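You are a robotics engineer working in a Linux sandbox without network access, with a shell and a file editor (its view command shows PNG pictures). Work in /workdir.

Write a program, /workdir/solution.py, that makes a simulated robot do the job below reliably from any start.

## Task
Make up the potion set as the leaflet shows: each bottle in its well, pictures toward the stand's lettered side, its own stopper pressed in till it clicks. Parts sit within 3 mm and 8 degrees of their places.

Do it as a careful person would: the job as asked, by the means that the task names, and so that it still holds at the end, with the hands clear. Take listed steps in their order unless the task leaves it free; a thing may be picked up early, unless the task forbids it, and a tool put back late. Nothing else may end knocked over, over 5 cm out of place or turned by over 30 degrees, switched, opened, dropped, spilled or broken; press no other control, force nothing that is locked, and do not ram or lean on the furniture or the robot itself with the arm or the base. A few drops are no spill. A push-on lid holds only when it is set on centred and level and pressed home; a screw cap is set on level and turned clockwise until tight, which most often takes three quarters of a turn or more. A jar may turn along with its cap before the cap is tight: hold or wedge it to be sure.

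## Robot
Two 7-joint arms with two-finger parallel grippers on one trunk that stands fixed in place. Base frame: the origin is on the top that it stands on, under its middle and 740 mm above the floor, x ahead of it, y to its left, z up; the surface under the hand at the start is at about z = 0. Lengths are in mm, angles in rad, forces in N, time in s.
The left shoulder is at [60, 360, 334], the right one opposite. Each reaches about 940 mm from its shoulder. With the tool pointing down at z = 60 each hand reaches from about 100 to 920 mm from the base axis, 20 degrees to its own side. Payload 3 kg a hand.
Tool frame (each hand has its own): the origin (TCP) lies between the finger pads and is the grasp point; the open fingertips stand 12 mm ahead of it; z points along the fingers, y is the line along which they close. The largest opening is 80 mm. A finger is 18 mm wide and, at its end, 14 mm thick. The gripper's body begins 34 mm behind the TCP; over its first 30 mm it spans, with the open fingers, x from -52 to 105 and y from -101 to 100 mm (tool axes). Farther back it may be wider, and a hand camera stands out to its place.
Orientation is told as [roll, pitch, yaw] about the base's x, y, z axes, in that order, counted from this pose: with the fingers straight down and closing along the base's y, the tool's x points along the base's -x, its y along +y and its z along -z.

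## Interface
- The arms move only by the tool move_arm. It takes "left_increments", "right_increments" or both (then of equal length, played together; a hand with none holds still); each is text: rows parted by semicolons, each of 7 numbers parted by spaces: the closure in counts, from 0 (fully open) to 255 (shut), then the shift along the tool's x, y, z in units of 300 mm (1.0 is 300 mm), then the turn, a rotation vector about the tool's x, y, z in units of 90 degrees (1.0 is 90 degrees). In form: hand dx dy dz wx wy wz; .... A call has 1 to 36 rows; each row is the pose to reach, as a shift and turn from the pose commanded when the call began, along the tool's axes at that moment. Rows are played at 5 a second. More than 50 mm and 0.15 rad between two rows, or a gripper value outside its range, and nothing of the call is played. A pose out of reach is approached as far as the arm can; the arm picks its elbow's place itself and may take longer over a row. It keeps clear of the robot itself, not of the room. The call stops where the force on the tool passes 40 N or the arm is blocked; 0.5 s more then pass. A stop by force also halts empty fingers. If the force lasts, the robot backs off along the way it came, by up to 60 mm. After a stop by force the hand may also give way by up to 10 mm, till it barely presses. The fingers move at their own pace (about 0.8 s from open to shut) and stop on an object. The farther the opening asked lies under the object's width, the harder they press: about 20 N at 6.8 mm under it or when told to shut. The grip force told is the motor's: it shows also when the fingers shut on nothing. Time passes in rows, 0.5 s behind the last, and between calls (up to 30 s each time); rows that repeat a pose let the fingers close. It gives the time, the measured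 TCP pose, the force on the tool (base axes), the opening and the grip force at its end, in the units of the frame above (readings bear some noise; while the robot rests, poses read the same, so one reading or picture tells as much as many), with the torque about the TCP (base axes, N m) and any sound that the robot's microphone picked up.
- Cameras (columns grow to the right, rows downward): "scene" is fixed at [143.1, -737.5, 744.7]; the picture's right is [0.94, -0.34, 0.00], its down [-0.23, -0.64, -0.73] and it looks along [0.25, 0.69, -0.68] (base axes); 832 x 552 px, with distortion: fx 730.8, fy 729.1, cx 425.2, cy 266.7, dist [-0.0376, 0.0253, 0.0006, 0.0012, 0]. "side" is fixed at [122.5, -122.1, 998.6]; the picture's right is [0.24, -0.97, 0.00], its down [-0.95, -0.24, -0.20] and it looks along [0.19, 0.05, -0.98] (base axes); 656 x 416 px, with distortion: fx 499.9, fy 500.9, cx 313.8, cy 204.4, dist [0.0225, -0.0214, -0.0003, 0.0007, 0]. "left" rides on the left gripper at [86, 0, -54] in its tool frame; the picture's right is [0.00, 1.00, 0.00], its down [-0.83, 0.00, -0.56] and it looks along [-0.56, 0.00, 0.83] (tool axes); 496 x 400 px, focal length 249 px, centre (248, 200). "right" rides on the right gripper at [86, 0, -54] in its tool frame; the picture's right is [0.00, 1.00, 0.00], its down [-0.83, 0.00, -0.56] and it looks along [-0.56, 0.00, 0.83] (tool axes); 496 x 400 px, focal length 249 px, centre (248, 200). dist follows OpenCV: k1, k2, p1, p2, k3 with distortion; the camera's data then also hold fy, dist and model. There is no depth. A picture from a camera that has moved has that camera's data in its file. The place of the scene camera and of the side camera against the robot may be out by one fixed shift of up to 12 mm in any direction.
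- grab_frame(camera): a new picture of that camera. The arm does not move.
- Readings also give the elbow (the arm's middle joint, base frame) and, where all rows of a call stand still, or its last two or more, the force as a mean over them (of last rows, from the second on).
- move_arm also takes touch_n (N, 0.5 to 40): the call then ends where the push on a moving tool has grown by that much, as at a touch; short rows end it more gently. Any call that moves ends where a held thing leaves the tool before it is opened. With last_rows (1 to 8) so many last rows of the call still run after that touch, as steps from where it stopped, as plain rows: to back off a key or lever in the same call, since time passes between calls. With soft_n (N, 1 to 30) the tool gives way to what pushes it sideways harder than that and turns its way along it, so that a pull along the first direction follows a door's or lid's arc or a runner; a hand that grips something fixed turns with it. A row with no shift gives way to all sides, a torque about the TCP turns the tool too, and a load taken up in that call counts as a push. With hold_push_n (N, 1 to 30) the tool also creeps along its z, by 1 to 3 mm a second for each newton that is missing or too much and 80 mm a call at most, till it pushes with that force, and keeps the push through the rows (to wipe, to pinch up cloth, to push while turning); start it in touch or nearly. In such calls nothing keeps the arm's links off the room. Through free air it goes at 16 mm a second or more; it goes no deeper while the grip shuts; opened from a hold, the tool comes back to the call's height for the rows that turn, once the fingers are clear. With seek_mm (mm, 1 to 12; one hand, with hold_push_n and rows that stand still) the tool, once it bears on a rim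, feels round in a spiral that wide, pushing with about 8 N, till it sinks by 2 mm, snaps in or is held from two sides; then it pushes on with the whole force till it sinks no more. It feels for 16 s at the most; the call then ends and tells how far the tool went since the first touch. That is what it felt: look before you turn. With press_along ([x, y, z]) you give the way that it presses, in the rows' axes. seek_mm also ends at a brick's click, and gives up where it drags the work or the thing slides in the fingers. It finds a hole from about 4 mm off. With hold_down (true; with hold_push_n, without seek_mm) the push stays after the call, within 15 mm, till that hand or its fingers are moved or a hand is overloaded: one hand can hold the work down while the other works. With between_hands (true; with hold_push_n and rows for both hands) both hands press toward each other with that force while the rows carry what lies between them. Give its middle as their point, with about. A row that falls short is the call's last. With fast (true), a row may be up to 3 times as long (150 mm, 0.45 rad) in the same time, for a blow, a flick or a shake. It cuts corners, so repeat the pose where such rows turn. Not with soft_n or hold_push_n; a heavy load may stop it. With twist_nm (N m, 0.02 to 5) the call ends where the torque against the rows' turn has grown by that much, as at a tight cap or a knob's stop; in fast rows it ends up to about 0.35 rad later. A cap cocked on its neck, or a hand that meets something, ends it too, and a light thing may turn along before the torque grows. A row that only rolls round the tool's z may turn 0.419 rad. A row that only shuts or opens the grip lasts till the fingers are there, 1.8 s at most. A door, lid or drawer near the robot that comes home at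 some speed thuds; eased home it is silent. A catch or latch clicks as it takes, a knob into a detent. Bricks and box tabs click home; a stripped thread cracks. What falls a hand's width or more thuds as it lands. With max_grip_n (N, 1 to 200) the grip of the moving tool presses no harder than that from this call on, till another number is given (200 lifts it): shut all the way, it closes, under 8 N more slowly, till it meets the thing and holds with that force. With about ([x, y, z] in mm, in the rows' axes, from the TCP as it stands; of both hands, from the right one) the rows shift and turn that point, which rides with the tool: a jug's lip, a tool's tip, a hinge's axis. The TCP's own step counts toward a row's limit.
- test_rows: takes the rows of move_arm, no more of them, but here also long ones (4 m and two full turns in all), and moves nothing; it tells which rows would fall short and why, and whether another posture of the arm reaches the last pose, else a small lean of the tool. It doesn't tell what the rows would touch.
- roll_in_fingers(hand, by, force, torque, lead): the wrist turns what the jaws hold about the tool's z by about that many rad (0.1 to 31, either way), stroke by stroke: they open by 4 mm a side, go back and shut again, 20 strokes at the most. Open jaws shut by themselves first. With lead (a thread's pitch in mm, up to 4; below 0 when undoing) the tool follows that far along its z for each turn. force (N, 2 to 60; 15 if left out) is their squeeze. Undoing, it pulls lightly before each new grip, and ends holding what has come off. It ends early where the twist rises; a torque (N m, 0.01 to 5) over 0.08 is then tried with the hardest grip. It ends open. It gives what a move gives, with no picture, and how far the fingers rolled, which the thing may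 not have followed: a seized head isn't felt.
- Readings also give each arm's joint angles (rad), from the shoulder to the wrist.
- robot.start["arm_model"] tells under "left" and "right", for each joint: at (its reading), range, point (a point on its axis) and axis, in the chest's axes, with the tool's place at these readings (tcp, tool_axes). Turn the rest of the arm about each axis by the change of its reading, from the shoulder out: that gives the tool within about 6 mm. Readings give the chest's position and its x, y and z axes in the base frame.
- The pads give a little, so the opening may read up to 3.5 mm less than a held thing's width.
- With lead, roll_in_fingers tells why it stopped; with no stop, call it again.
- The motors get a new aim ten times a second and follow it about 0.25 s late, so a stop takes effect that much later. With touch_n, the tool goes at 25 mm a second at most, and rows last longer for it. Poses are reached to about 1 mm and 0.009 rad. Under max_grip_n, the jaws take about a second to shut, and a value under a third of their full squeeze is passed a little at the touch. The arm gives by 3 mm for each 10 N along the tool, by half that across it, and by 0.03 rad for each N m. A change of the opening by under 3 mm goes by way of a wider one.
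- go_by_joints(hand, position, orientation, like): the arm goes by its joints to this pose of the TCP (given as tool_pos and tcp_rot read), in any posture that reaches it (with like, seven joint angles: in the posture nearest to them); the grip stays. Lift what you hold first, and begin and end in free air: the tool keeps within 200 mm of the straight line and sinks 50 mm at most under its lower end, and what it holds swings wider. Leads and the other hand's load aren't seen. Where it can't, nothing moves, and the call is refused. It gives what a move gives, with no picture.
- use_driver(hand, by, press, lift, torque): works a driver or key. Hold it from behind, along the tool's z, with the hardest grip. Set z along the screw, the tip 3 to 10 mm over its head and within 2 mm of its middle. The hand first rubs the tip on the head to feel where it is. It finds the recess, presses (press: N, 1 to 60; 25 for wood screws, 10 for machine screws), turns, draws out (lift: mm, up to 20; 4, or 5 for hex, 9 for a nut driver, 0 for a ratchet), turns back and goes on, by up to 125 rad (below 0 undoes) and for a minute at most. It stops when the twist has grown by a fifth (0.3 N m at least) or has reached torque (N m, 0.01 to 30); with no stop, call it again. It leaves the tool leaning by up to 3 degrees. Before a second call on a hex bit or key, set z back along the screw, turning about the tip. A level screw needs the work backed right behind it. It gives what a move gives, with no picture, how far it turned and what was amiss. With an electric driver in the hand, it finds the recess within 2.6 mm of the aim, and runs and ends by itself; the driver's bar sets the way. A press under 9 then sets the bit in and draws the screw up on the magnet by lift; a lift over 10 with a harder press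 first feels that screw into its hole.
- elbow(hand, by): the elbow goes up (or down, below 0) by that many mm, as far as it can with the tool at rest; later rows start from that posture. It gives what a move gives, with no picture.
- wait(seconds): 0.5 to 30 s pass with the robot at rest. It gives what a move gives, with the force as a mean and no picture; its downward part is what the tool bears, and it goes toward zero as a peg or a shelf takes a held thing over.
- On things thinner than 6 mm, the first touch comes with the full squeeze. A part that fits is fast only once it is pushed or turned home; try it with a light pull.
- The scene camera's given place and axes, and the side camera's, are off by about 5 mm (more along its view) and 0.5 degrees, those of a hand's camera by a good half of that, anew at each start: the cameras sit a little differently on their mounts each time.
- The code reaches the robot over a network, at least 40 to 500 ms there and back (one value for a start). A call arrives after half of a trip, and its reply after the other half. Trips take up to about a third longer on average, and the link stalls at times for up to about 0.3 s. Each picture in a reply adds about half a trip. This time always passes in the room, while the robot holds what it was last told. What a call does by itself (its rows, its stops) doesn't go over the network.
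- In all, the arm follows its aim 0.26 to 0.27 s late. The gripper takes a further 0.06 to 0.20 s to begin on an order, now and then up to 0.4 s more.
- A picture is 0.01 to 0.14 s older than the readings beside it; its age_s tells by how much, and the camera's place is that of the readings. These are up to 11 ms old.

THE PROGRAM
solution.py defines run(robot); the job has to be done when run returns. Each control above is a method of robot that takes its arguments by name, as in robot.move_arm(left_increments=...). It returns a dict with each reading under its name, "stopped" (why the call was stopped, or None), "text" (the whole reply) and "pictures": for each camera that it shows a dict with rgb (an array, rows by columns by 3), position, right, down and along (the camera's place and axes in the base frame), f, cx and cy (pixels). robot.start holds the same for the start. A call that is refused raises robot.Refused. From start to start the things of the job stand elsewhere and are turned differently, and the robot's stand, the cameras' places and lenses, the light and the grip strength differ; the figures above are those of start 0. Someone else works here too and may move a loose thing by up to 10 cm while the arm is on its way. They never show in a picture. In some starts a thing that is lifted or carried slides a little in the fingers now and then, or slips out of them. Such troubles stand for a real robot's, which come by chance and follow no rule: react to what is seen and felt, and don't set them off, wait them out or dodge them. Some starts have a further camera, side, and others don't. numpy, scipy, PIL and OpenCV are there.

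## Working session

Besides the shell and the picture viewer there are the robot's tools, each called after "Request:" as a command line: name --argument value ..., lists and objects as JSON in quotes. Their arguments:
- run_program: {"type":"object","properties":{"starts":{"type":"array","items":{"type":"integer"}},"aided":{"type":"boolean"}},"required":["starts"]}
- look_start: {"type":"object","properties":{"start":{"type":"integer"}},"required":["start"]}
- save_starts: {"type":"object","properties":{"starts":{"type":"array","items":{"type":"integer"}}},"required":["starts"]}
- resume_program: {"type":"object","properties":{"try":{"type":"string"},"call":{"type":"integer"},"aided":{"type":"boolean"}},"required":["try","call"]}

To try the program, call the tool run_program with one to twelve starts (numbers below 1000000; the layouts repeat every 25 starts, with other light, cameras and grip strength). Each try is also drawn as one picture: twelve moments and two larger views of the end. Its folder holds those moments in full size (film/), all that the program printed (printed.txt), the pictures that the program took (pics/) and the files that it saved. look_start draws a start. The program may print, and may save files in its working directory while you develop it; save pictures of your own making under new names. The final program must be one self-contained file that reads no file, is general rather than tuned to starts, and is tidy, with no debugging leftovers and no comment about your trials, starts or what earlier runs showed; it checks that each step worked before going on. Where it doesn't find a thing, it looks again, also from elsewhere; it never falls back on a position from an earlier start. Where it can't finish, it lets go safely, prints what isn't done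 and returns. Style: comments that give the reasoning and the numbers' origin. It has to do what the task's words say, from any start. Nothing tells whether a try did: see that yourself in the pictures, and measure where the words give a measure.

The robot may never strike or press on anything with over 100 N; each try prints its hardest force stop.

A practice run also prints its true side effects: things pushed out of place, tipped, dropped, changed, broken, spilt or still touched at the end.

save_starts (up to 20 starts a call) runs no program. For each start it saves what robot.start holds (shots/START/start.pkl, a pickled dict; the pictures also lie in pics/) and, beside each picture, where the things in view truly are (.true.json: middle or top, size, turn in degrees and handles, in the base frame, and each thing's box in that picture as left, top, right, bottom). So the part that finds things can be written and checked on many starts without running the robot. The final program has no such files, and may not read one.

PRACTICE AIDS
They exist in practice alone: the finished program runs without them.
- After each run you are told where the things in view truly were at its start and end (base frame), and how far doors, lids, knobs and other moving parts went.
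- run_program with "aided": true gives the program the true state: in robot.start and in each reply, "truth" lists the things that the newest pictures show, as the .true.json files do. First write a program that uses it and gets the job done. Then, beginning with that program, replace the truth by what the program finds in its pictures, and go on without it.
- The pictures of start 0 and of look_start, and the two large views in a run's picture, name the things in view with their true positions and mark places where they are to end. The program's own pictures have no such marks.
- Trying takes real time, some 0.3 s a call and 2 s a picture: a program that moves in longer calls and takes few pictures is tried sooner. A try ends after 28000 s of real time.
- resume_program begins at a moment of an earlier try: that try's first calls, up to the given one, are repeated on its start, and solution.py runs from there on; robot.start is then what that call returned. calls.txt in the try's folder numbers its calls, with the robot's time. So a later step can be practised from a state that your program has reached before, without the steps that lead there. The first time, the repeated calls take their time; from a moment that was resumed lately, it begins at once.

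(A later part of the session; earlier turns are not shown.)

```bash
cd /workdir; ls; wc -l src/*; cat build.sh
```

```text
build.sh
dev.py
ed.py
exp1.py
exp2.py
geo.py
inhand.sh
mont.py
moved.py
pics
plotall.py
replay.py
resume.txt
runs
shots
solution.py
src
src_bak17
st.py
start0
states
t1.py
t10.py
t11.py
t12.py
t13.py
t14.py
t15.py
t16.py
t17.py
t18.py
t19.py
t2.py
t20.py
t21.py
t22.py
t23.py
t24.py
t25.py
t26.py
t27.py
t28.py
t29.py
t3.py
t30.py
t31.py
t4.py
t5.py
t6.py
t7.py
t8.py
t9.py
t_col.py
t_stand.py
tr.sh
v
v_log.py
wrap.py
xlib.py
xlib2.py
  177 src/a_shapes.py
  261 src/b_view.py
  321 src/c_parts.py
   91 src/d_room.py
  256 src/e_arm.py
  151 src/f_plan.py
  156 src/g_table.py
  545 src/h_job.py
 1958 total
#!/bin/bash
cd /workdir; cat src/[a-z]_*.py > solution.py; [ "$1" = final ] || cat wrap.py >> solution.py; python3 -c "import ast;ast.parse(open('solution.py').read())" && wc -l solution.py
```

```bash
cd /workdir; cat src/h_job.py
```

```text
# ------------------------------------------------------------------- the job

# Camera places (x, y, z) and pitches that together show all the table within reach, each bit at least twice.
SURVEY = {'left': [(300, 270, 380, 0), (300, 70, 380, 0), (260, 30, 340, 0.6), (260, 230, 340, 0.6)],
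          'right': [(300, -330, 380, 0), (300, -130, 380, 0), (260, -100, 340, 0.6), (260, -300, 340, 0.6)]}
HOVER = 55.0  # the open fingers wait this far above a grasp, which is clear of the part's top
TOUCH = 4.0   # well above the force reading's noise of 0.6 N
MOVES_A_PART = 8  # a fallen bottle in a tight place takes four
YAWS = np.arange(12) * TURN / 12
ARM_STIFFNESS = 2.6  # N for each mm that the tool is pushed up


class Astray(Setback):
    """Only the part at hand has moved, so a look round its last place will do."""


class Stuck(Setback):
    """The hand can't get at the part as things stand."""


def apart_from(views, point):
    """A cost for each direction from the point that favours sides it has not been seen from, and steep views."""
    taken = [unit(view.pose[:3, 3] - point) for view in views]
    return lambda ways: sum(12 * np.exp(-(length(ways - way) / 0.6) ** 2) for way in taken) + 5 * (1 - ways[:, 2])


@dataclass(eq=False)
class Move:
    """One arm takes a part by one grasp and brings it to a goal."""
    cost: float
    arm: Arm
    grasp: Grasp
    goal: np.ndarray
    final: bool = False

    @property
    def opening(self):
        return self.grasp.width + 2 * FINGER_GAP


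class Job:
    def __init__(self, robot):
        self.arms = [Arm(robot, 'left'), Arm(robot, 'right')]
        self.arm = self.arms[1]  # the one at work; the other is parked
        self.table = Table()
        self.grasps = {kind: grasps_of(kind) for kind in KINDS}
        self.lost = True         # whether the table needs a survey
        self.load = None         # the part in the hand
        self.held = None         # its pose in the tool frame
        self.origin = None       # where it was taken from
        self.put_aside = set()   # the parts that were moved to make room
        self.free = set()        # those that the set will not shut in, as of the last survey

    # ---- getting about

    def other(self, arm):
        return self.arms[arm is self.arms[0]]

    def obstacles(self, arm, things=None):
        things = self.table.things() if things is None else things
        return np.vstack([POST, arm.base(), self.other(arm).parked_body(), things])

    def check(self, stop):
        """A move must have run to its end, with the part still in the hand."""
        kind = self.load
        if kind and self.arm.opening < 10:
            self.load = None
            raise Setback(f'the {kind.name} slipped from the fingers')
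        if stop:
            raise Setback(f'the {self.arm.side} arm stopped: {stop}')

    def travel(self, goal, then=()):
        """Go to the goal by a clear way, if the arm can also reach the poses after it.  Gives whether it went."""
        arm = self.arm
        load = None if self.load is None else apply(self.held, self.load.skin)
        ways = routes(arm, arm.pose, goal, max(arm.opening, arm.order), self.obstacles(arm), load)
        for way in islice(ways, 4):
            if not arm.reaches(thinned(way, 36 - len(then)) + list(then)):
                continue
            # The robot places the elbow row by row, so the very rows are checked too, one call's worth at a time.
            for first in range(0, len(way), 36):
                batch = way[first:first + 36]
                if not arm.reaches(batch):
                    break
                self.check(arm.play(batch))
            else:
                return arm.is_at(goal)
            if first:  # the other ways begin where the arm no longer is
                break
        return False

    def untwist(self):
        """Going by the joints swings the hand about, so it begins at the hub or above the leaflets."""
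        arm = self.arm
        if self.travel(arm.hub) or self.travel(raised(arm.pose, max(0, 320 - arm.pose[2, 3]))):
            arm.swing(arm.hub)

    def park(self):
        arm = self.arm
        if not arm.is_at(arm.park):
            self.untwist()
            if arm.is_at(arm.hub):
                arm.swing(arm.park)
        if not (arm.is_at(arm.park) or self.travel(arm.park)):
            raise Setback(f'the {arm.side} arm has no way out')

    def use(self, arm):
        """Make this arm the one at work, in a posture that leaves its joints room.  The hands are empty."""
        if arm is not self.arm:
            self.park()
            self.arm = arm
            arm.swing(arm.hub)
        elif arm.twisted:
            self.untwist()

    def look_at(self, point, wish, arms=None, distances=(190, 250)):
        """Take a picture of a point; wish gives a cost for each direction from the point to the camera."""
        poses = viewpoints(point, distances)
        eyes = (poses @ HAND_CAMERA)[:, :3, 3] - point
        options = []
        for arm in arms or self.arms:
            turning = np.abs([arm.fold(pose)[3] for pose in poses] - arm.fold(arm.pose)[3])
            costs = (wish(unit(eyes)) + length(eyes) / 100 + 0.7 * turning + 6 * (arm is not self.arm)
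                     + discomfort(arm, poses, 80, self.obstacles(arm), 12))
            options += [(costs[i], arm, poses[i]) for i in np.argsort(costs)[:24:4] if np.isfinite(costs[i])]
        for _, arm, pose in sorted(options, key=lambda option: option[0]):
            self.use(arm)
            if self.travel(pose):
                return arm.look()
        raise Setback('there is no place to look from')

    # ---- finding things

    def survey(self):
        """Look over the whole table with both hands, and find everything on it."""
        table, views = self.table, []
        for arm in sorted(self.arms, key=lambda arm: arm is not self.arm):
            self.use(arm)
            arm.order, own = 80.0, []
            for *eye, pitch in SURVEY[arm.side]:
                if self.travel(tool_pose(eye, 0, pitch) @ shift(*-HAND_CAMERA[:3, 3])):
                    own.append(arm.look())
            if not arm.camera.calibrated:
                balance(arm.camera, own)
            views += own
        table.leaflets = table.leaflets or find_leaflets(views)
        if not table.take_stand(views):
            raise Setback('the stand is not to be seen')
        for arm in sorted(self.arms, key=lambda arm: arm is not self.arm):
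            if not arm.camera.calibrated:
                views += self.calibrate(arm, [view for view in views if view.camera is arm.camera])
        table.take_parts(views)
        self.free.clear()
        table.clutter = find_clutter(views, table.bodies() + [apply(table.stand, STAND_CORNERS)], table.leaflets)

    def calibrate(self, arm, views):
        """Find how the arm's camera sits on its mount, from three more pictures of the stand from different sides."""
        centre, more = apply(self.table.stand, [0, 0, STAND_TOP]), []
        for _ in range(3):
            more.append(self.look_at(centre, apart_from(more, centre), [arm], (230,)))
        arm.camera.calibrated = True
        stand, agree, visible = fit_stand(views + more, self.table.stand, (7, 4, 2, 1.5), (), arm.camera)
        if agree < 0.4 * visible:
            arm.camera.mount, arm.camera.calibrated = np.zeros(6), False
            raise Setback('the stand is not where it was')
        self.table.move_stand(stand)
        return more

    def find(self, kind):
        """Make sure of a loose part with close pictures from several sides, and follow it if it has moved."""
        table, views = self.table, []
        point = middle_of(kind, table.at[kind])
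        for _ in range(6):
            # A part that was pushed may be 100 mm away, so the first pictures are from farther off.
            views.append(self.look_at(point, apart_from(views, point), distances=(240 if len(views) < 2 else 180,)))
            if len(views) > 1:
                table.search(kind, views[-4:], point)
                point = middle_of(kind, table.at[kind]) if kind in table.at else point
                if kind in table.sure and (len(views) > 3 or tilt_of(table.at[kind]) < 0.1):
                    return
        table.at.pop(kind, None)
        raise Setback(f'the {kind.name} is not to be seen')

    def follow(self, kind, view):
        if not self.table.follow(kind, view):
            raise Astray(f'the {kind.name} is not where it was')

    def find_label(self, kind, looks, expected=False):
        """Look at a bottle from new sides until it is clear where its picture is, and turn its frame to suit.

        With expected, it is looked for first where the frame has it now.  Gives whether it was found.
        """
        table = self.table
        for look in range(looks + 1):
            turn, turns, odds = table.label(kind)
            if turn is not None:
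                table.at[kind] = table.at[kind] @ spin('z', turn)
            if turn is not None or look == looks:
                return turn is not None
            odds = odds * (1 + 20 * expected * (np.abs(wrap(turns)) < 0.3))
            sides = np.array([-(table.at[kind] @ spin('z', turn))[:3, 1] for turn in turns])
            middle = middle_of(kind, table.at[kind])
            apart = apart_from([view for view in table.shown[kind] if view.depth(middle) < 280], middle)

            def wish(ways, sides=sides, odds=odds, apart=apart):
                return -25 * ramp(ways @ sides.T, 0.25, 0.75) @ odds / odds.sum() + 0.3 * apart(ways)

            self.follow(kind, self.look_at(middle, wish))

    # ---- choosing a move

    def moves(self, kind, pose, goals, final=False, choice=None):
        """The ways to bring a part from this pose to one of the goals, easiest first."""
        moves, choice = [], choice or self.grasps[kind]
        for arm in self.arms:
            obstacles = self.obstacles(arm, self.table.things(kind))
            for width in {grasp.width for grasp in choice}:
                grasps = [grasp for grasp in choice if grasp.width == width]
                tools, opening = np.array([grasp.tool for grasp in grasps]), width + 2 * FINGER_GAP
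                taking = discomfort(arm, pose @ tools, opening, obstacles) + [grasp.cost for grasp in grasps]
                index = np.flatnonzero(np.isfinite(taking))
                if len(index):
                    # The way down to the part may lead past a shoulder or the post.
                    taking[index] += 0.5 * discomfort(arm, raised(pose, HOVER + 40) @ tools[index], opening, obstacles)
                    ends = np.concatenate([goal @ tools[index] for goal in goals])
                    costs = taking[index] + discomfort(arm, ends, opening, obstacles).reshape(len(goals), -1)
                    # A short turn of the wrist under load is the safer one.
                    costs += [[0.3 * length(turn_between(pose, goal))] for goal in goals]
                    moves += [Move(costs[g, i], arm, grasps[index[i]], goals[g], final)
                              for g, i in np.argwhere(np.isfinite(costs))]
        return sorted(moves, key=lambda move: move.cost)

    def relays(self, kind, spot, goals):
        """Moves to a free spot, where the part stands or lies as it does now, each with the cost of going on."""
        pose = self.table.at[kind]
        tilt = 0 if tilt_of(pose) < 0.5 else min(kind.rests, key=lambda rest: abs(rest - tilt_of(pose)))
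        roll = np.arctan2(pose[2, 1], -pose[2, 0]) if tilt else 0
        choice = self.grasps[kind] + (skew_grasps(kind, pose) if tilt else [])
        rests = [resting(kind, tilt, yaw, roll, spot) for yaw in YAWS]
        onward = [min([move.cost for move in self.moves(kind, rest, goals[::1 + len(goals) // 13])] + [40])
                  for rest in rests]
        costs = {id(rest): cost + 3 for rest, cost in zip(rests, onward)}
        return [replace(move, cost=move.cost + costs[id(move.goal)])
                for move in self.moves(kind, pose, rests, choice=choice)]

    def plan(self, kind, ready):
        """Moves to the part's place if it is ready for that, else to stand it on a free spot; and ways round."""
        table, moves = self.table, []
        pose, spots = table.at[kind], table.free_spots(kind)
        if not ready:
            goals = [resting(kind, 0, yaw, 0, spot) for spot in spots for yaw in YAWS]
        elif kind.is_bottle:
            goals = [table.home(kind)]
        else:
            goals = [table.home(kind) @ spin('z', turn) for turn in np.arange(0, TURN, rad(30 if kind.turns else 15))]
        # Standing a fallen part up takes a grasp that leans far, and costs more in any case.
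        easy = 9 if tilt_of(pose) < 0.5 else 14
        moves = self.moves(kind, pose, goals, ready)
        for spot in spots:
            if moves and moves[0].cost < easy:
                break
            moves, easy = sorted(moves + self.relays(kind, spot, goals), key=lambda move: move.cost), 40
        return moves

    def tightness(self, kind, table):
        """How hard it is to get the hand round a part at all, on this table."""
        grasps = self.grasps[kind]
        poses = table.at[kind] @ np.array([grasp.tool for grasp in grasps])
        opening = min(grasp.width for grasp in grasps if grasp.cost < 4) + 2 * FINGER_GAP
        return min(discomfort(arm, poses, opening, self.obstacles(arm, table.things(kind))).min() for arm in self.arms)

    def in_the_way(self, kind, stuck):
        """A part that has to be put aside first, or None.

        That is one which the growing set would shut in or, if this part is stuck, its nearest loose neighbour.
        """
        table = self.table
        others = [other for other in table.loose() if other is not kind and other not in self.put_aside]

        def distance(other, pose):
            return length((table.at[other] - pose)[:2, 3])

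        for other in others:
            if other not in self.free and min(distance(other, table.home(bottle)) for bottle in BOTTLES) < 150:
                if self.tightness(other, table.ahead(other)) > max(2.5, self.tightness(other, table) + 1):
                    return other
                self.free.add(other)
        near = [other for other in others if stuck and distance(other, table.at[kind]) < 130]
        return min(near, key=lambda other: distance(other, table.at[kind]), default=None)

    def approach(self, kind, ready):
        """Bring the open hand over the part, for the best move that the robot's own check allows."""
        pose, moves = self.table.at[kind], self.plan(kind, ready)

        def wrist(move):
            return np.concatenate([move.arm.fold(end @ move.grasp.tool)[3:5] for end in (pose, move.goal)])

        for _ in range(24):
            if not moves:
                break
            move = min(moves, key=lambda move: move.cost + 1.5 * (move.arm is not self.arm))
            arm, take, give = move.arm, pose @ move.grasp.tool, move.goal @ move.grasp.tool
            self.use(arm)
            arm.order = move.opening
            carry = arm.sweep(raised(take, HOVER), raised(give, 30), 120)
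            if self.travel(raised(take, HOVER), [take, raised(take, HOVER)] + thinned(carry, 8) + [give]):
                return move
            # Moves much like this one would fail too, and this arm's others are less likely to work.
            failed = wrist(move)
            moves = [replace(other, cost=other.cost + 0.6 * (other.arm is arm)) for other in moves
                     if other.arm is not arm or length(wrist(other) - failed) > 0.4]
        raise Stuck(f'there is no way to take the {kind.name}')

    # ---- taking

    def come_down(self, aim, heights):
        """Come down in stages, with a picture and a correction before each; aim gives the tool's goal from a picture.

        Friction puts the arm up to 1.5 mm aside as it starts to sink, so only a
        correction made on the way down holds.  Gives whether the tool touched anything.
        """
        for height in heights:
            view = self.arm.look()
            stop = self.arm.slide(raised(aim(view), height), 4, view.tool, touch_n=TOUCH)
            self.check(None)
            if stop:
                return True
        return False

    def take(self, kind, move):
        arm, table, grasp = self.arm, self.table, move.grasp

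        def aim(view):
            self.follow(kind, view)
            return table.at[kind] @ grasp.tool

        if self.come_down(aim, (HOVER - 8, 15, 0)):
            raise Astray(f'the fingers met something on the way to the {kind.name}')
        view = arm.look()
        off = (inverse(aim(view)) @ view.tool)[:3, 3]
        arm.set_opening(0)
        # The pads give by about 1 mm.  A fallen part may also turn between them, which is no matter on a free spot.
        lenient = not move.final and tilt_of(table.at[kind]) > 0.5
        if arm.opening < 12 if lenient else abs(arm.opening - grasp.width + 1) > 3:
            arm.set_opening(move.opening)
            raise Astray(f'the fingers did not close on the {kind.name} as they should')
        # The pads centre the part and square it up; along them it stays where it was seen.
        self.load, self.held = kind, shift(-off[0], 0, -off[2]) @ inverse(grasp.tool)
        self.origin = replace(move, goal=table.at.pop(kind), final=False)
        table.sure.discard(kind)
        self.check(arm.rise(20 + (WELL_DEPTH if self.origin.goal[2, 3] > 2 else 0), 7))

    def in_hand(self, view, grasp):
        """Measure the held part again: it can slide along the pads and swing between them.

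        One picture tells distance poorly (gloss makes a bottle look up to 4 mm farther), so the
        measure is taken only where the foot has moved across the line of sight.
        """
        about = frame(origin=apply(self.held, [0, 0, grasp.height]))
        held, support = fit_part([view], self.load, self.held, (4, 0.3, 4, 0.05, 0.15, 0.05), about,
                                 (7, 4, 2, 1), held=True)
        across = np.cross(held[:3, 3] - self.held[:3, 3], unit(self.held[:3, 3] - HAND_CAMERA[:3, 3]))
        if support > 0.4 and length(across) > 1.3:
            self.held = held

    # ---- placing

    def measure_home(self, kind, view):
        """Measure the stand again, or the bottle that a stopper is for."""
        table = self.table
        carried = bodies_of(kind, view.tool @ self.held)
        if kind.is_bottle:
            if table.follow_stand([view], carried) is False:
                raise Setback('the stand is not where it was')
        else:
            under = PARTNER[kind]
            # A bottle has 0.8 mm of play in its well, and each press shifts the light stand a little.
            pose, support = fit_part([view], SUNK[under], table.at[under], (1, 1, 1e-3, 1e-6, 1e-6, 1e-6), None,
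                                     (4, 2, 1, 1), table.bodies(under) + carried)
            if support < 0.2:
                raise Setback(f'the {under.name} is not where it was')
            table.at[under] = pose
        return table.home(kind)

    def press(self):
        """Press a stopper that is in its neck until it clicks.  From 20 N on it would slide between the pads."""
        arm = self.arm
        for _ in range(8):
            if arm.clicked or arm.push > 15:
                break
            arm.rise(-2, 1)
        if arm.push > 3:
            arm.rise(arm.push / ARM_STIFFNESS, 2)
        return arm.clicked

    def insert(self, kind, move):
        """Lower the held part into its well or neck.  Gives its pose there."""
        arm, table = self.arm, self.table
        turn, goal = inverse(table.home(kind)) @ move.goal, move.goal
        depth = WELL_DEPTH if kind.is_bottle else PLUG_LENGTH

        def aim(view):
            nonlocal goal
            self.in_hand(view, move.grasp)
            goal = self.measure_home(kind, view) @ turn
            return goal @ inverse(self.held)

        def short():
            return (arm.pose @ self.held)[2, 3] - goal[2, 3]

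        def sink():
            """Gives whether the part got past the rim."""
            arm.rise(-short() - 5, 1.5, touch_n=TOUCH)
            self.check(None)
            if short() < -3.5 and not arm.clicked:
                raise Setback(f'the {kind.name} met nothing where it should sit')
            return short() < 0.55 * depth

        arm.clicked = False
        for _ in range(3):
            self.come_down(aim, depth + np.array([9, 5, 2.5]))
            inside = sink()
            if not inside and not arm.clicked:
                arm.play([arm.pose] * 2, hold_push_n=10, seek_mm=3, press_along=(-arm.pose[2, :3]).tolist())
                inside = sink()
            if inside if kind.is_bottle else arm.clicked or (inside and self.press()):
                return goal
            self.check(arm.rise(depth + 12 - short(), 5))
        raise Setback(f'the {kind.name} does not go in')

    def set_down(self, kind, move):
        """Lower the held part onto the table."""
        arm = self.arm

        def aim(view):
            self.in_hand(view, move.grasp)
            return move.goal @ inverse(self.held)

        self.come_down(aim, [6])
        arm.rise(move.goal[2, 3] - (arm.pose @ self.held)[2, 3] - 5, 1.5, touch_n=TOUCH)
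        self.check(None)
        return move.goal

    def place(self, kind, move):
        arm, table = self.arm, self.table
        above = 14 + move.final * (WELL_DEPTH if kind.is_bottle else PLUG_LENGTH)
        if not self.travel(raised(move.goal @ inverse(self.held), above)):
            raise Setback(f'there is no way to carry the {kind.name}')
        table.at[kind] = self.insert(kind, move) if move.final else self.set_down(kind, move)
        table.shown[kind] = []
        if move.final:
            table.seated.add(kind)
        arm.set_opening(move.opening)
        self.load = None
        self.check(arm.rise(HOVER, 10))
        if move.final and kind.is_bottle:
            self.inspect(kind)

    def inspect(self, kind):
        """Check that a bottle is down in its well with its picture to the front; if not, it counts as loose again."""
        table, view = self.table, self.arm.look()
        if not table.sits(kind, view):
            table.seated.discard(kind)
            raise Astray(f'the {kind.name} is not down in its well')
        table.follow(kind, view)
        # The stand's front may face an arm's base; the picture's place is then known from before the move only.
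        with suppress(Astray):
            self.find_label(kind, 1, expected=True)
        # 8 degrees are allowed, and the picture's direction is measured to about 2.
        if length(turn_between(table.at[kind], table.stand)) > rad(5.5):
            table.seated.discard(kind)

    # ---- the whole job

    def bring(self, kind, aside=False):
        """One move of a part: to its place if it is ready for that, else to a free spot."""
        table = self.table
        if kind not in table.sure:
            self.find(kind)
        # Where a fallen bottle's picture is shows best once it stands in the open.
        ready = not aside and (not kind.is_bottle or (tilt_of(table.at[kind]) < 0.1 and self.find_label(kind, 5)))
        move = self.approach(kind, ready)
        self.take(kind, move)
        self.place(kind, move)
        if kind not in table.seated:
            self.find(kind)

    def back_off(self):
        """After a setback: put back what the hand holds, and rise clear of everything."""
        with suppress(Setback):
            if self.load:
                self.place(self.load, self.origin)
        arm = self.arm
        with suppress(Setback):
            if self.load:
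                arm.rise(-arm.pose[2, 3], 4, touch_n=TOUCH)
                arm.set_opening(self.origin.opening)
                self.load = None
            arm.rise(max(0, 130 - arm.pose[2, 3]), 15)

    def seat(self, kind):
        """Get one part into its place, with whatever has to be done first."""
        table, stuck = self.table, False
        for _ in range(MOVES_A_PART):
            other = None
            try:
                if self.lost or kind not in table.at:
                    self.survey()
                self.lost = False
                if kind in table.seated or not (kind.is_bottle or PARTNER[kind] in table.seated):
                    return
                if kind not in table.at:
                    raise Setback(f'the {kind.name} is not to be seen')
                other, stuck = self.in_the_way(kind, stuck), False
                if other:
                    self.put_aside.add(other)
                self.bring(other or kind, aside=bool(other))
            except Setback as setback:
                print(f'Setback: {setback}.')
                table.sure.discard(other or kind)
                self.lost, stuck = not isinstance(setback, Astray), isinstance(setback, Stuck)
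                self.back_off()

    def work(self):
        """All parts in the leaflet's order; one that failed gets a second turn when the table is emptier."""
        for kind in 2 * KINDS:
            self.seat(kind)

    def finish(self):
        self.work()
        with suppress(Setback):
            self.park()
        undone = [kind.name for kind in KINDS if kind not in self.table.seated]
        print('Not in place: ' + ', '.join(undone) + '.' if undone else 'The potion set is made up.')


def run(robot):
    job = Job(robot)
    for arm in job.arms:  # both hands begin over the table; they first rise above everything on it
        arm.rise(max(0, 370 - arm.pose[2, 3]), 35)
    job.travel(job.arm.park)
    job.use(job.other(job.arm))
    job.finish()
```

```bash
cd /workdir; cat src/e_arm.py src/f_plan.py
```

```text
# ------------------------------------------------------------------ the arms

class Setback(Exception):
    """A step did not go as it should; the job looks again and carries on."""


def tool_pose(position, yaw=0.0, pitch=0.0, roll=0.0):
    """Pitch above 0 raises the camera's side of the hand; at yaw 0 the camera looks along +x."""
    return frame(Rotation.from_euler('xyz', [roll, pitch, yaw]).as_matrix() * [-1, 1, -1], position)


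def raised(pose, by):
    return shift(0, 0, by) @ pose


def hand_boxes(opening):
    """The hand as boxes in the tool frame: (least corner, greatest corner).  The first two are the fingertips."""
    inner = opening / 2
    fingers = [[(-half, inner, front), (half, inner + thick, back)]
               for half, thick, front, back in ((9, 14, -6, 12), (10, 20, -14, -6), (10.5, 26, -34, -14))]
    mirrored = [[(a[0], -b[1], a[2]), (b[0], -a[1], b[2])] for a, b in fingers]
    return np.array([box for pair in zip(fingers, mirrored) for box in pair] + [
        [(-22, -101, -105), (22, 101, -34)],   # body
        [(-7, 40, -120), (7, 107, -68)],       # its cable
        [(-52, -18, -80), (-20, 18, -40)],     # the block behind it
        [(70, -16, -80), (106, 16, -42)],      # camera
        [(20, -16, -100), (100, 16, -68)],     # its strut
        [(-42, -90, -144), (42, -20, -106)],   # the last link's handle
        [(-48, -32, -250), (48, 32, -95)],     # the last link, as two crossed boxes
        [(-32, -48, -250), (32, 48, -95)]], float)


def balls(points, radius):
    """Obstacles are rows of x, y, z and a radius."""
    return np.c_[points, np.full(len(points), radius)]


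def rod(a, b, radius):
    return balls(np.linspace(a, b, 2 + int(2 * length(np.subtract(b, a)) / radius)), radius)


def hand_clearance(poses, opening, obstacles, first_box=0):
    """For each tool pose, the least gap between the hand and the obstacles or the table (counted up to 40 mm)."""
    boxes = hand_boxes(opening)
    middles, halves = boxes.mean(1), (boxes[:, 1] - boxes[:, 0]) / 2
    gaps = np.zeros(len(poses))
    for i, pose in enumerate(poses):
        lowest = apply(pose, middles)[:, 2] - halves @ np.abs(pose[2, :3])
        # The table's height is known well, so the fingertips may come closer to it than to anything else.
        gaps[i] = min(40, 4 * lowest[:2].min(), lowest[2:].min())
        local = apply(inverse(pose), obstacles[:, :3])
        near = np.all(np.abs(local - [18, 0, -119]) < np.add.outer(obstacles[:, 3], [130, 162, 171]), 1)
        if near.any():
            beyond = np.abs(local[near, None] - middles[first_box:]) - halves[first_box:]
            distance = length(np.maximum(beyond, 0)) + np.minimum(beyond.max(2), 0)
            gaps[i] = min(gaps[i], (distance.min(1) - obstacles[near, 3]).min())
    return gaps


# The post between the arms: its foot, its bracket and its slanting pole.
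POST = np.vstack([balls(np.c_[CIRCLE * 37, np.full(len(CIRCLE), 15)], 20),
                  rod((50, -10, 86), (-100, -10, 86), 26), rod((50, 10, 86), (-100, 10, 86), 26),
                  rod((0, 0, 20), (0, 0, 70), 40), rod((0, 0, 100), (-100, 0, 530), 30)])


class Arm:
    """One arm with its gripper and camera.  It moves along given poses; planning is the job's."""

    def __init__(self, robot, side):
        self.robot, self.side, self.reading = robot, side, robot.start
        self.sign = 1 if side == 'left' else -1
        model = robot.start['arm_model'][side]
        chest = frame(np.array(robot.start['chest axes']).T, robot.start['chest position'])
        self.zero, self.limits = np.array(model['at']), np.array(model['range'])
        self.points, self.axes = apply(chest, model['point']), np.array(model['axis']) @ chest[:3, :3].T
        self.zero_tool = chest @ frame(np.array(model['tool_axes']).T, model['tcp'])
        self.camera = Camera()
        self.order = 80.0     # the opening last asked for; 0 grips
        self.clicked = False  # set by the sound of a stopper going home
        # High enough for the other arm to work underneath, and over the table: beside it there may be a wall or a lamp.
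        self.park = tool_pose((300, 420 * self.sign, 570), -0.8 * self.sign)
        self.hub = tool_pose((360, 110 * self.sign, 240), -0.7 * self.sign)

    # ---- readings

    def ask(self, control, **arguments):
        """A sound is told in one reply only, so every call goes through here."""
        try:
            reply = getattr(self.robot, control)(**arguments)
        except self.robot.Refused as refusal:
            raise Setback(f'the robot refused {control}: {refusal}') from refusal
        self.clicked |= any(word in str(reply.get('heard')) for word in ('snap', 'click'))
        return reply

    @property
    def pose(self):
        roll, pitch, yaw = self.reading[self.side + '_tcp_rot']
        return tool_pose(self.reading[self.side + '_tool_pos'], yaw, pitch, roll)

    @property
    def opening(self):
        return self.reading[self.side + '_gripper_width']

    @property
    def push(self):
        """How hard the tool presses down."""
        return self.reading[self.side + '_wrist_force'][2]

    def look(self):
        picture = self.ask('grab_frame', camera=self.side)['pictures'][self.side]
        return View(self.camera, picture, self.opening)

    # ---- kinematics

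    def fold(self, pose):
        """A pose as radius and azimuth about the shoulder, height, wrist turn, pitch and roll.

        The wrist turn is the yaw less the azimuth; the last joint gives it 164
        degrees either way from a middle 45 degrees inward.  A straight line in
        these numbers keeps off both the arm's own base and that joint's ends.
        """
        offset = pose[:2, 3] - self.points[0, :2]
        roll, pitch, yaw = Rotation.from_matrix(pose[:3, :3] * [-1, 1, -1]).as_euler('xyz')
        middle = -self.sign * TURN / 8
        return np.array([length(offset), heading(offset), pose[2, 3],
                         middle + wrap(yaw - heading(offset) - middle), pitch, roll])

    def unfold(self, numbers):
        radius, azimuth, z, wrist, pitch, roll = numbers
        x, y = self.points[0, :2] + radius * np.array([np.cos(azimuth), np.sin(azimuth)])
        return tool_pose((x, y, z), azimuth + wrist, pitch, roll)

    def forward(self, joints):
        """For rows of joint angles: the tool's axes and place, and a point and the axis of each joint."""
        turn, move = np.tile(np.eye(3), (len(joints), 1, 1)), np.zeros((len(joints), 3))
        points, axes = [], []
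        for point, axis, angles in zip(self.points, self.axes, (joints - self.zero).T):
            points.append(turn @ point + move)
            axes.append(turn @ axis)
            turn = turn @ Rotation.from_rotvec(np.outer(angles, axis)).as_matrix()
            move = points[-1] - turn @ point
        return (turn @ self.zero_tool[:3, :3], turn @ self.zero_tool[:3, 3] + move,
                np.stack(points, 1), np.stack(axes, 1))

    def solve(self, poses):
        """Joint angles for these poses, elbow up, and how far each set stays from the joints' ends (rad)."""
        change = np.array([self.fold(pose) for pose in poses]) - self.fold(self.zero_tool)
        joints = np.tile(self.zero, (len(poses), 1))
        joints[:, 0] += change[:, 1] * np.sign(self.axes[0, 2])
        joints[:, 6] += change[:, 3] * np.sign(self.axes[6, 2])
        for _ in range(24):
            turn, tip, points, axes = self.forward(joints)
            miss = np.c_[(poses[:, :3, 3] - tip) / 300,
                         Rotation.from_matrix(poses[:, :3, :3] @ turn.transpose(0, 2, 1)).as_rotvec()]
            slopes = np.concatenate([np.cross(axes, tip[:, None] - points) / 300, axes], 2)
            step = (slopes @ np.linalg.solve(slopes.transpose(0, 2, 1) @ slopes + 0.003 * np.eye(6), miss[..., None]))[..., 0]
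            joints += step / np.maximum(1, np.abs(step).max(1, keepdims=True) / 0.25)
        spare = np.minimum(joints - self.limits[:, 0], self.limits[:, 1] - joints)
        spare[:, 3] = np.minimum(spare[:, 3], joints[:, 3] - 0.65)  # the elbow is straight at 0.47
        return joints, np.where(length(miss) < 0.01, spare.min(1), -1)

    def links(self, joints):
        """Balls round the forearm and the wrist, for rows of joint angles."""
        _, _, points, _ = self.forward(joints)
        elbow, wrist, last = points[:, 3], points[:, 5], points[:, 6]
        middles = np.stack([elbow + (wrist - elbow) * share for share in (0, 0.3, 0.55, 0.8, 1)] + [last], 1)
        return np.concatenate([middles, np.broadcast_to([[75], [70], [65], [75], [75], [60]], (len(joints), 6, 1))], 2)

    def base(self):
        """The column, the housing behind it and the edges of the foot plate."""
        x, y, z = self.points[0]
        rear = [rod((x - 95, y + side * aside, height), (x - 22, y + side * aside, height), radius)
                for side in (-1, 1) for aside, height, radius in ((32, 50, 52), (82, 3, 18))]
        return np.vstack([rod((x, y, 0), (x, y, 50), 75), rod((x, y, 50), (x, y, z), 66), *rear])

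    def parked_body(self):
        """The parked arm as the other one sees it; the last ball holds the hand with its camera."""
        joints = self.solve(self.park[None])[0]
        _, tip, points, axes = self.forward(joints)
        shoulder, across = points[0, 1], 70 * axes[0, 1]
        return np.vstack([self.base(), rod(shoulder - across, shoulder + across, 55), rod(shoulder, points[0, 3], 55),
                          balls(self.links(joints)[0, :, :3], 55), balls(tip + 80 * UP, 130)])

    # ---- moving

    def rows(self, start, poses):
        counts, turn, rows = round(255 * (1 - self.order / 80)), np.zeros(3), []
        for pose in poses:
            short = turn_between(start, pose)  # past half a turn, the way round has to stay the same
            turn = min(short, short - TURN * unit(short), key=lambda way: length(way - turn))
            step = np.r_[(inverse(start) @ pose)[:3, 3] / 300, turn / (TURN / 4)]
            rows.append(f'{counts} ' + ' '.join(f'{value:.6f}' for value in step))
        return {self.side + '_increments': '; '.join(rows)}

    def reaches(self, poses):
        """Whether the robot's own check lets the tool pass through these poses."""
        try:
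            return 'fall short' not in self.ask('test_rows', **self.rows(self.pose, poses))['text']
        except Setback:
            return False

    def is_at(self, pose):
        return length(self.pose[:3, 3] - pose[:3, 3]) < 6 and length(turn_between(self.pose, pose)) < 0.04

    def play(self, poses, start=None, **options):
        """Go through these poses, 0.2 s each.  Gives why the robot stopped, or None.

        Rows count from the commanded pose, which friction keeps a few mm from
        the true one; counting them from the measured pose takes that offset out.
        """
        start = self.pose if start is None else start
        for first in range(0, len(poses), 36):
            batch = poses[first:first + 36]
            self.reading = self.ask('move_arm', **self.rows(start, batch), **options)
            if self.reading['stopped']:
                return self.reading['stopped']
            start = batch[-1]
        return None

    def slide(self, goal, step=15.0, start=None, **options):
        """A straight move in steps of at most so many mm."""
        start = self.pose if start is None else start
        move = np.r_[(inverse(start) @ goal)[:3, 3], turn_between(start, goal)]
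        count = 1 + int(max(length(move[:3]) / step, length(move[3:]) / 0.1))
        return self.play([start @ nudge(move * k / count) for k in range(1, count + 1)], start, **options)

    def rise(self, by, step, **options):
        return self.slide(raised(self.pose, by), step, **options)

    @property
    def twisted(self):
        """The robot picks the elbow's place, and over many moves it winds the upper arm toward its stops."""
        return abs(self.reading[self.side + '_joint angles'][2]) > 1.2

    def swing(self, pose):
        """Go by the joints to a pose in free air, into the posture with the elbow on top."""
        roll, pitch, yaw = Rotation.from_matrix(pose[:3, :3] * [-1, 1, -1]).as_euler('xyz')
        with suppress(Setback):
            self.reading = self.ask('go_by_joints', hand=self.side, position=pose[:3, 3].tolist(),
                                    orientation=[roll, pitch, yaw], like=self.solve(pose[None])[0][0].tolist())

    def set_opening(self, opening):
        self.order = float(np.clip(opening, 0, 80))
        self.play([self.pose] * 2)

    def sweep(self, start, goal, step):
        """Poses from start to goal round the shoulder, easing in and out; step is the longest in mm."""
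        a, b = self.fold(start), self.fold(goal)
        way = length(np.array([b[0] - a[0], (b[1] - a[1]) * max(a[0], b[0]), b[2] - a[2]]))
        angle = length(np.array([b[1] - a[1] + b[3] - a[3], b[4] - a[4], b[5] - a[5]]))
        rows = max(way / step, angle / (0.0033 * step))
        count = int(np.ceil(rows)) + 2 if rows > 0.01 else 0
        speeds = np.minimum(np.minimum(np.arange(count) + 1, count - np.arange(count)), 3)
        return [self.unfold(a + (b - a) * share) for share in np.cumsum(speeds) / max(speeds.sum(), 1)]


# ------------------------------------------------------------------ planning

FINGER_GAP = 5.0  # room on each side of a part when the fingers go round it


@dataclass(eq=False)
class Grasp:
    tool: np.ndarray  # in the part's frame
    width: float
    height: float     # where on the part's axis the pads close
    cost: float


def clears_hand(kind, tool):
    """Whether the part stays off the hand's body, which is all boxes from the seventh on."""
    return hand_clearance([raised(tool, 500)], 80, balls(kind.skin + 500 * UP, 0), 6)[0] > 4


def grasps_of(kind):
    """All ways to take a part: the pads close across its axis, and the hand may lean about the line between them.

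    The fingertips stand 12 mm ahead of the TCP, so the TCP is held back from the axis where the table is near.
    """
    anyhow = np.arange(24) * TURN / 24
    if kind.is_bottle:
        # The faces guide a bottle best.  The lip is for when they can't be got
        # at, and the edges between them for when it lies on one of them.
        edges = {'orange': rad(range(0, 360, 60)), 'red': rad([0, 180])}.get(kind.colour, ())
        holds = [(41, 4, kind.flats or anyhow, 0), (68, 3, anyhow, 4), (41, 4, edges, 5)]
    elif kind.colour == 'cyan':  # the crystal tapers, so it is held by its collar
        holds = [(14, 8, anyhow, 0), (14, 4, anyhow, 0.5)]
    else:
        holds = [(kind.mark, back, anyhow, cost) for back, cost in ((-1, 0), (4, 0.5), (7, 2))]
    grasps = []
    for height, back, directions, cost in holds:
        near = kind.corners if not kind.is_bottle or height < 50 else kind.pieces[2].corners
        for lean in range(-110, 111, 10):
            tools = [tool_pose((0, 0, height), direction - TURN / 4, rad(lean)) @ shift(0, 0, -back)
                     for direction in directions]
            if tools and clears_hand(kind, tools[0]):
                # A camera that is raised sees less of the part's foot.
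                grasps += [Grasp(tool, round(np.ptp(near @ tool[:3, 1])), height,
                                 cost + (lean / (22 if lean > 0 else 30)) ** 2) for tool in tools]
    return grasps


def skew_grasps(kind, pose):
    """Ways to take a fallen part at any angle to its axis, which do for getting it out of a tight place."""
    middle, grasps = apply(pose, [0, 0, kind.mark]), []
    for yaw, pitch in lattice(np.arange(24) * TURN / 24, rad(np.arange(-30, 51, 10))):
        # The fingertips' lowest edge stays 3 mm above the table.
        back = max(3, 12 + (3 + 9 * abs(np.sin(pitch)) - middle[2]) / np.cos(pitch))
        tool = inverse(pose) @ tool_pose(middle, yaw, pitch) @ shift(0, 0, -back)
        x, y, _ = apply(inverse(tool), kind.skin).T
        y = y[np.abs(x) < 14]
        tool = tool @ shift(0, (y.min() + y.max()) / 2, 0)
        if np.ptp(y) < 64 and clears_hand(kind, tool):
            skew = np.arcsin(min(1, abs(tool[2, 1])))
            grasps.append(Grasp(tool, 8 * np.ceil(np.ptp(y) / 8), kind.mark, 10 + 5 * skew + (pitch / 0.5) ** 2))
    return grasps


def discomfort(arm, poses, opening, obstacles, least=2.0):
    """A cost for each tool pose that grows near obstacles and the joints' ends; infinite where it can't be."""
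    _, first, back = np.unique(np.round(poses[:, :3].reshape(len(poses), -1) * 50), axis=0,
                               return_index=True, return_inverse=True)
    poses, cost = poses[first], np.full(len(first), np.inf)
    index = np.flatnonzero((poses[:, 2, 2] < -0.25) & (np.abs(poses[:, 2, 1]) < 0.2))  # fingers down and level
    if len(index):
        joints, spare = arm.solve(poses[index])
        # By swinging its elbow the robot gets a little past the ends that this model sees.
        index, joints, spare = (values[spare > -0.08] for values in (index, joints, spare))
    if len(index):
        gaps = np.minimum(hand_clearance(poses[index], opening, obstacles), link_clearance(arm, joints, obstacles))
        crowding = 3 * ramp(gaps, least + 12, least) ** 2 + 0.5 * ramp(gaps, 40, 0)
        strain = 3 * ramp(spare, 0.4, 0.06) ** 2 + 6 * ramp(spare, 0.06, -0.08)
        cost[index] = np.where(gaps > least, crowding + strain, np.inf)
    return cost[back.ravel()]


def link_clearance(arm, joints, obstacles):
    links = arm.links(joints)
    gaps = links[..., 2] - links[..., 3]
    for radius in np.unique(obstacles[:, 3]):
        distance = cKDTree(obstacles[obstacles[:, 3] == radius, :3]).query(links[..., :3], distance_upper_bound=250)[0]
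        gaps = np.minimum(gaps, distance - radius - links[..., 3])
    return gaps.min(1)


def routes(arm, start, goal, opening, obstacles, load=None):
    """Clear ways from start to goal, lowest first: straight up, round the shoulder, straight down.

    load is the held part's skin in the tool frame.  It is carried low, so that
    it has not far to fall; an empty hand passes above the tallest part (115 mm).
    """
    step = 44 if load is None else 34
    tree = cKDTree(obstacles[obstacles[:, 3] < 15, :3])  # the things on the table, without the robot's own parts

    def clear(poses):
        gaps = hand_clearance(poses, opening, obstacles)
        if load is not None:
            skins = np.array([apply(pose, load) for pose in poses])
            posts = length(skins[:, ::4, None] - POST[:, :3]) - POST[:, 3]
            gaps = np.min([gaps, tree.query(skins, distance_upper_bound=40)[0].min(1), skins[..., 2].min(1) - 5,
                           posts.min((1, 2)) + 5], 0)
        return gaps

    # Near its ends a way need not be freer than they are.
    need = np.clip(clear([start, goal]) - 2, -50, 13)
    lowest = max(min(start[2, 3], goal[2, 3]), 150 if load is None else 0)

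    def inward(pose):
        """From a tight place the hand first draws back toward the hub, and turns only then."""
        return shift(*70 * unit((arm.hub - pose)[:3, 3] * [1, 1, 0])) @ pose

    hub = raised(arm.hub, -arm.hub[2, 3])
    for via in ([], [inward(start)], [inward(goal)], [hub], [inward(start), hub, inward(goal)]):
        for z in lowest + np.array([0, 20, 40, 65, 95, 135, 190, 260]):
            corners = [raised(pose, max(0, z - pose[2, 3])) for pose in [start] + via + [goal]]
            legs = list(zip([start] + corners, corners + [goal]))
            fine = [start] + [pose for a, b in legs for pose in arm.sweep(a, b, 20)]
            places = np.array([pose[:2, 3] for pose in fine])
            needed = np.min([np.minimum(13, need[k] + 0.25 * length(places - end[:2, 3]))
                             for k, end in enumerate((start, goal))], 0)
            if np.any(clear(fine) < needed):
                continue
            gaps = link_clearance(arm, arm.solve(np.array(fine[::2] + [goal]))[0], obstacles)
            if gaps.min() < min(0, gaps[0] - 3, gaps[-1] - 3):
                continue
            # The arm follows 0.26 s late and cuts corners, so each leg eases to a halt.
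            yield [pose for a, b in legs for pose in arm.sweep(a, b, step)] + [goal]


def thinned(poses, most=30):
    """Fewer poses of the same way, for the robot's own check."""
    return [poses[i] for i in np.unique(np.linspace(0, len(poses) - 1, min(most, 2 + len(poses) // 3)).astype(int))]


def viewpoints(point, distances=(190, 250), elevations=(42, 55, 70)):
    """Tool poses from which the camera has this point clear of the fingers."""
    poses = []
    for distance, elevation, azimuth, aside in lattice(distances, rad(elevations), np.arange(24) * TURN / 24,
                                                       rad([-25, 0, 25])):
        eye = point + distance * np.array([np.cos(azimuth) * np.cos(elevation), np.sin(azimuth) * np.cos(elevation),
                                           np.sin(elevation)])
        # With the fingers straight down the camera looks 56 degrees below level.
        pose = tool_pose(eye, azimuth + np.pi + aside, elevation - rad(56 + 7))
        poses.append(pose @ shift(*-HAND_CAMERA[:3, 3]))
    return np.array(poses)
```

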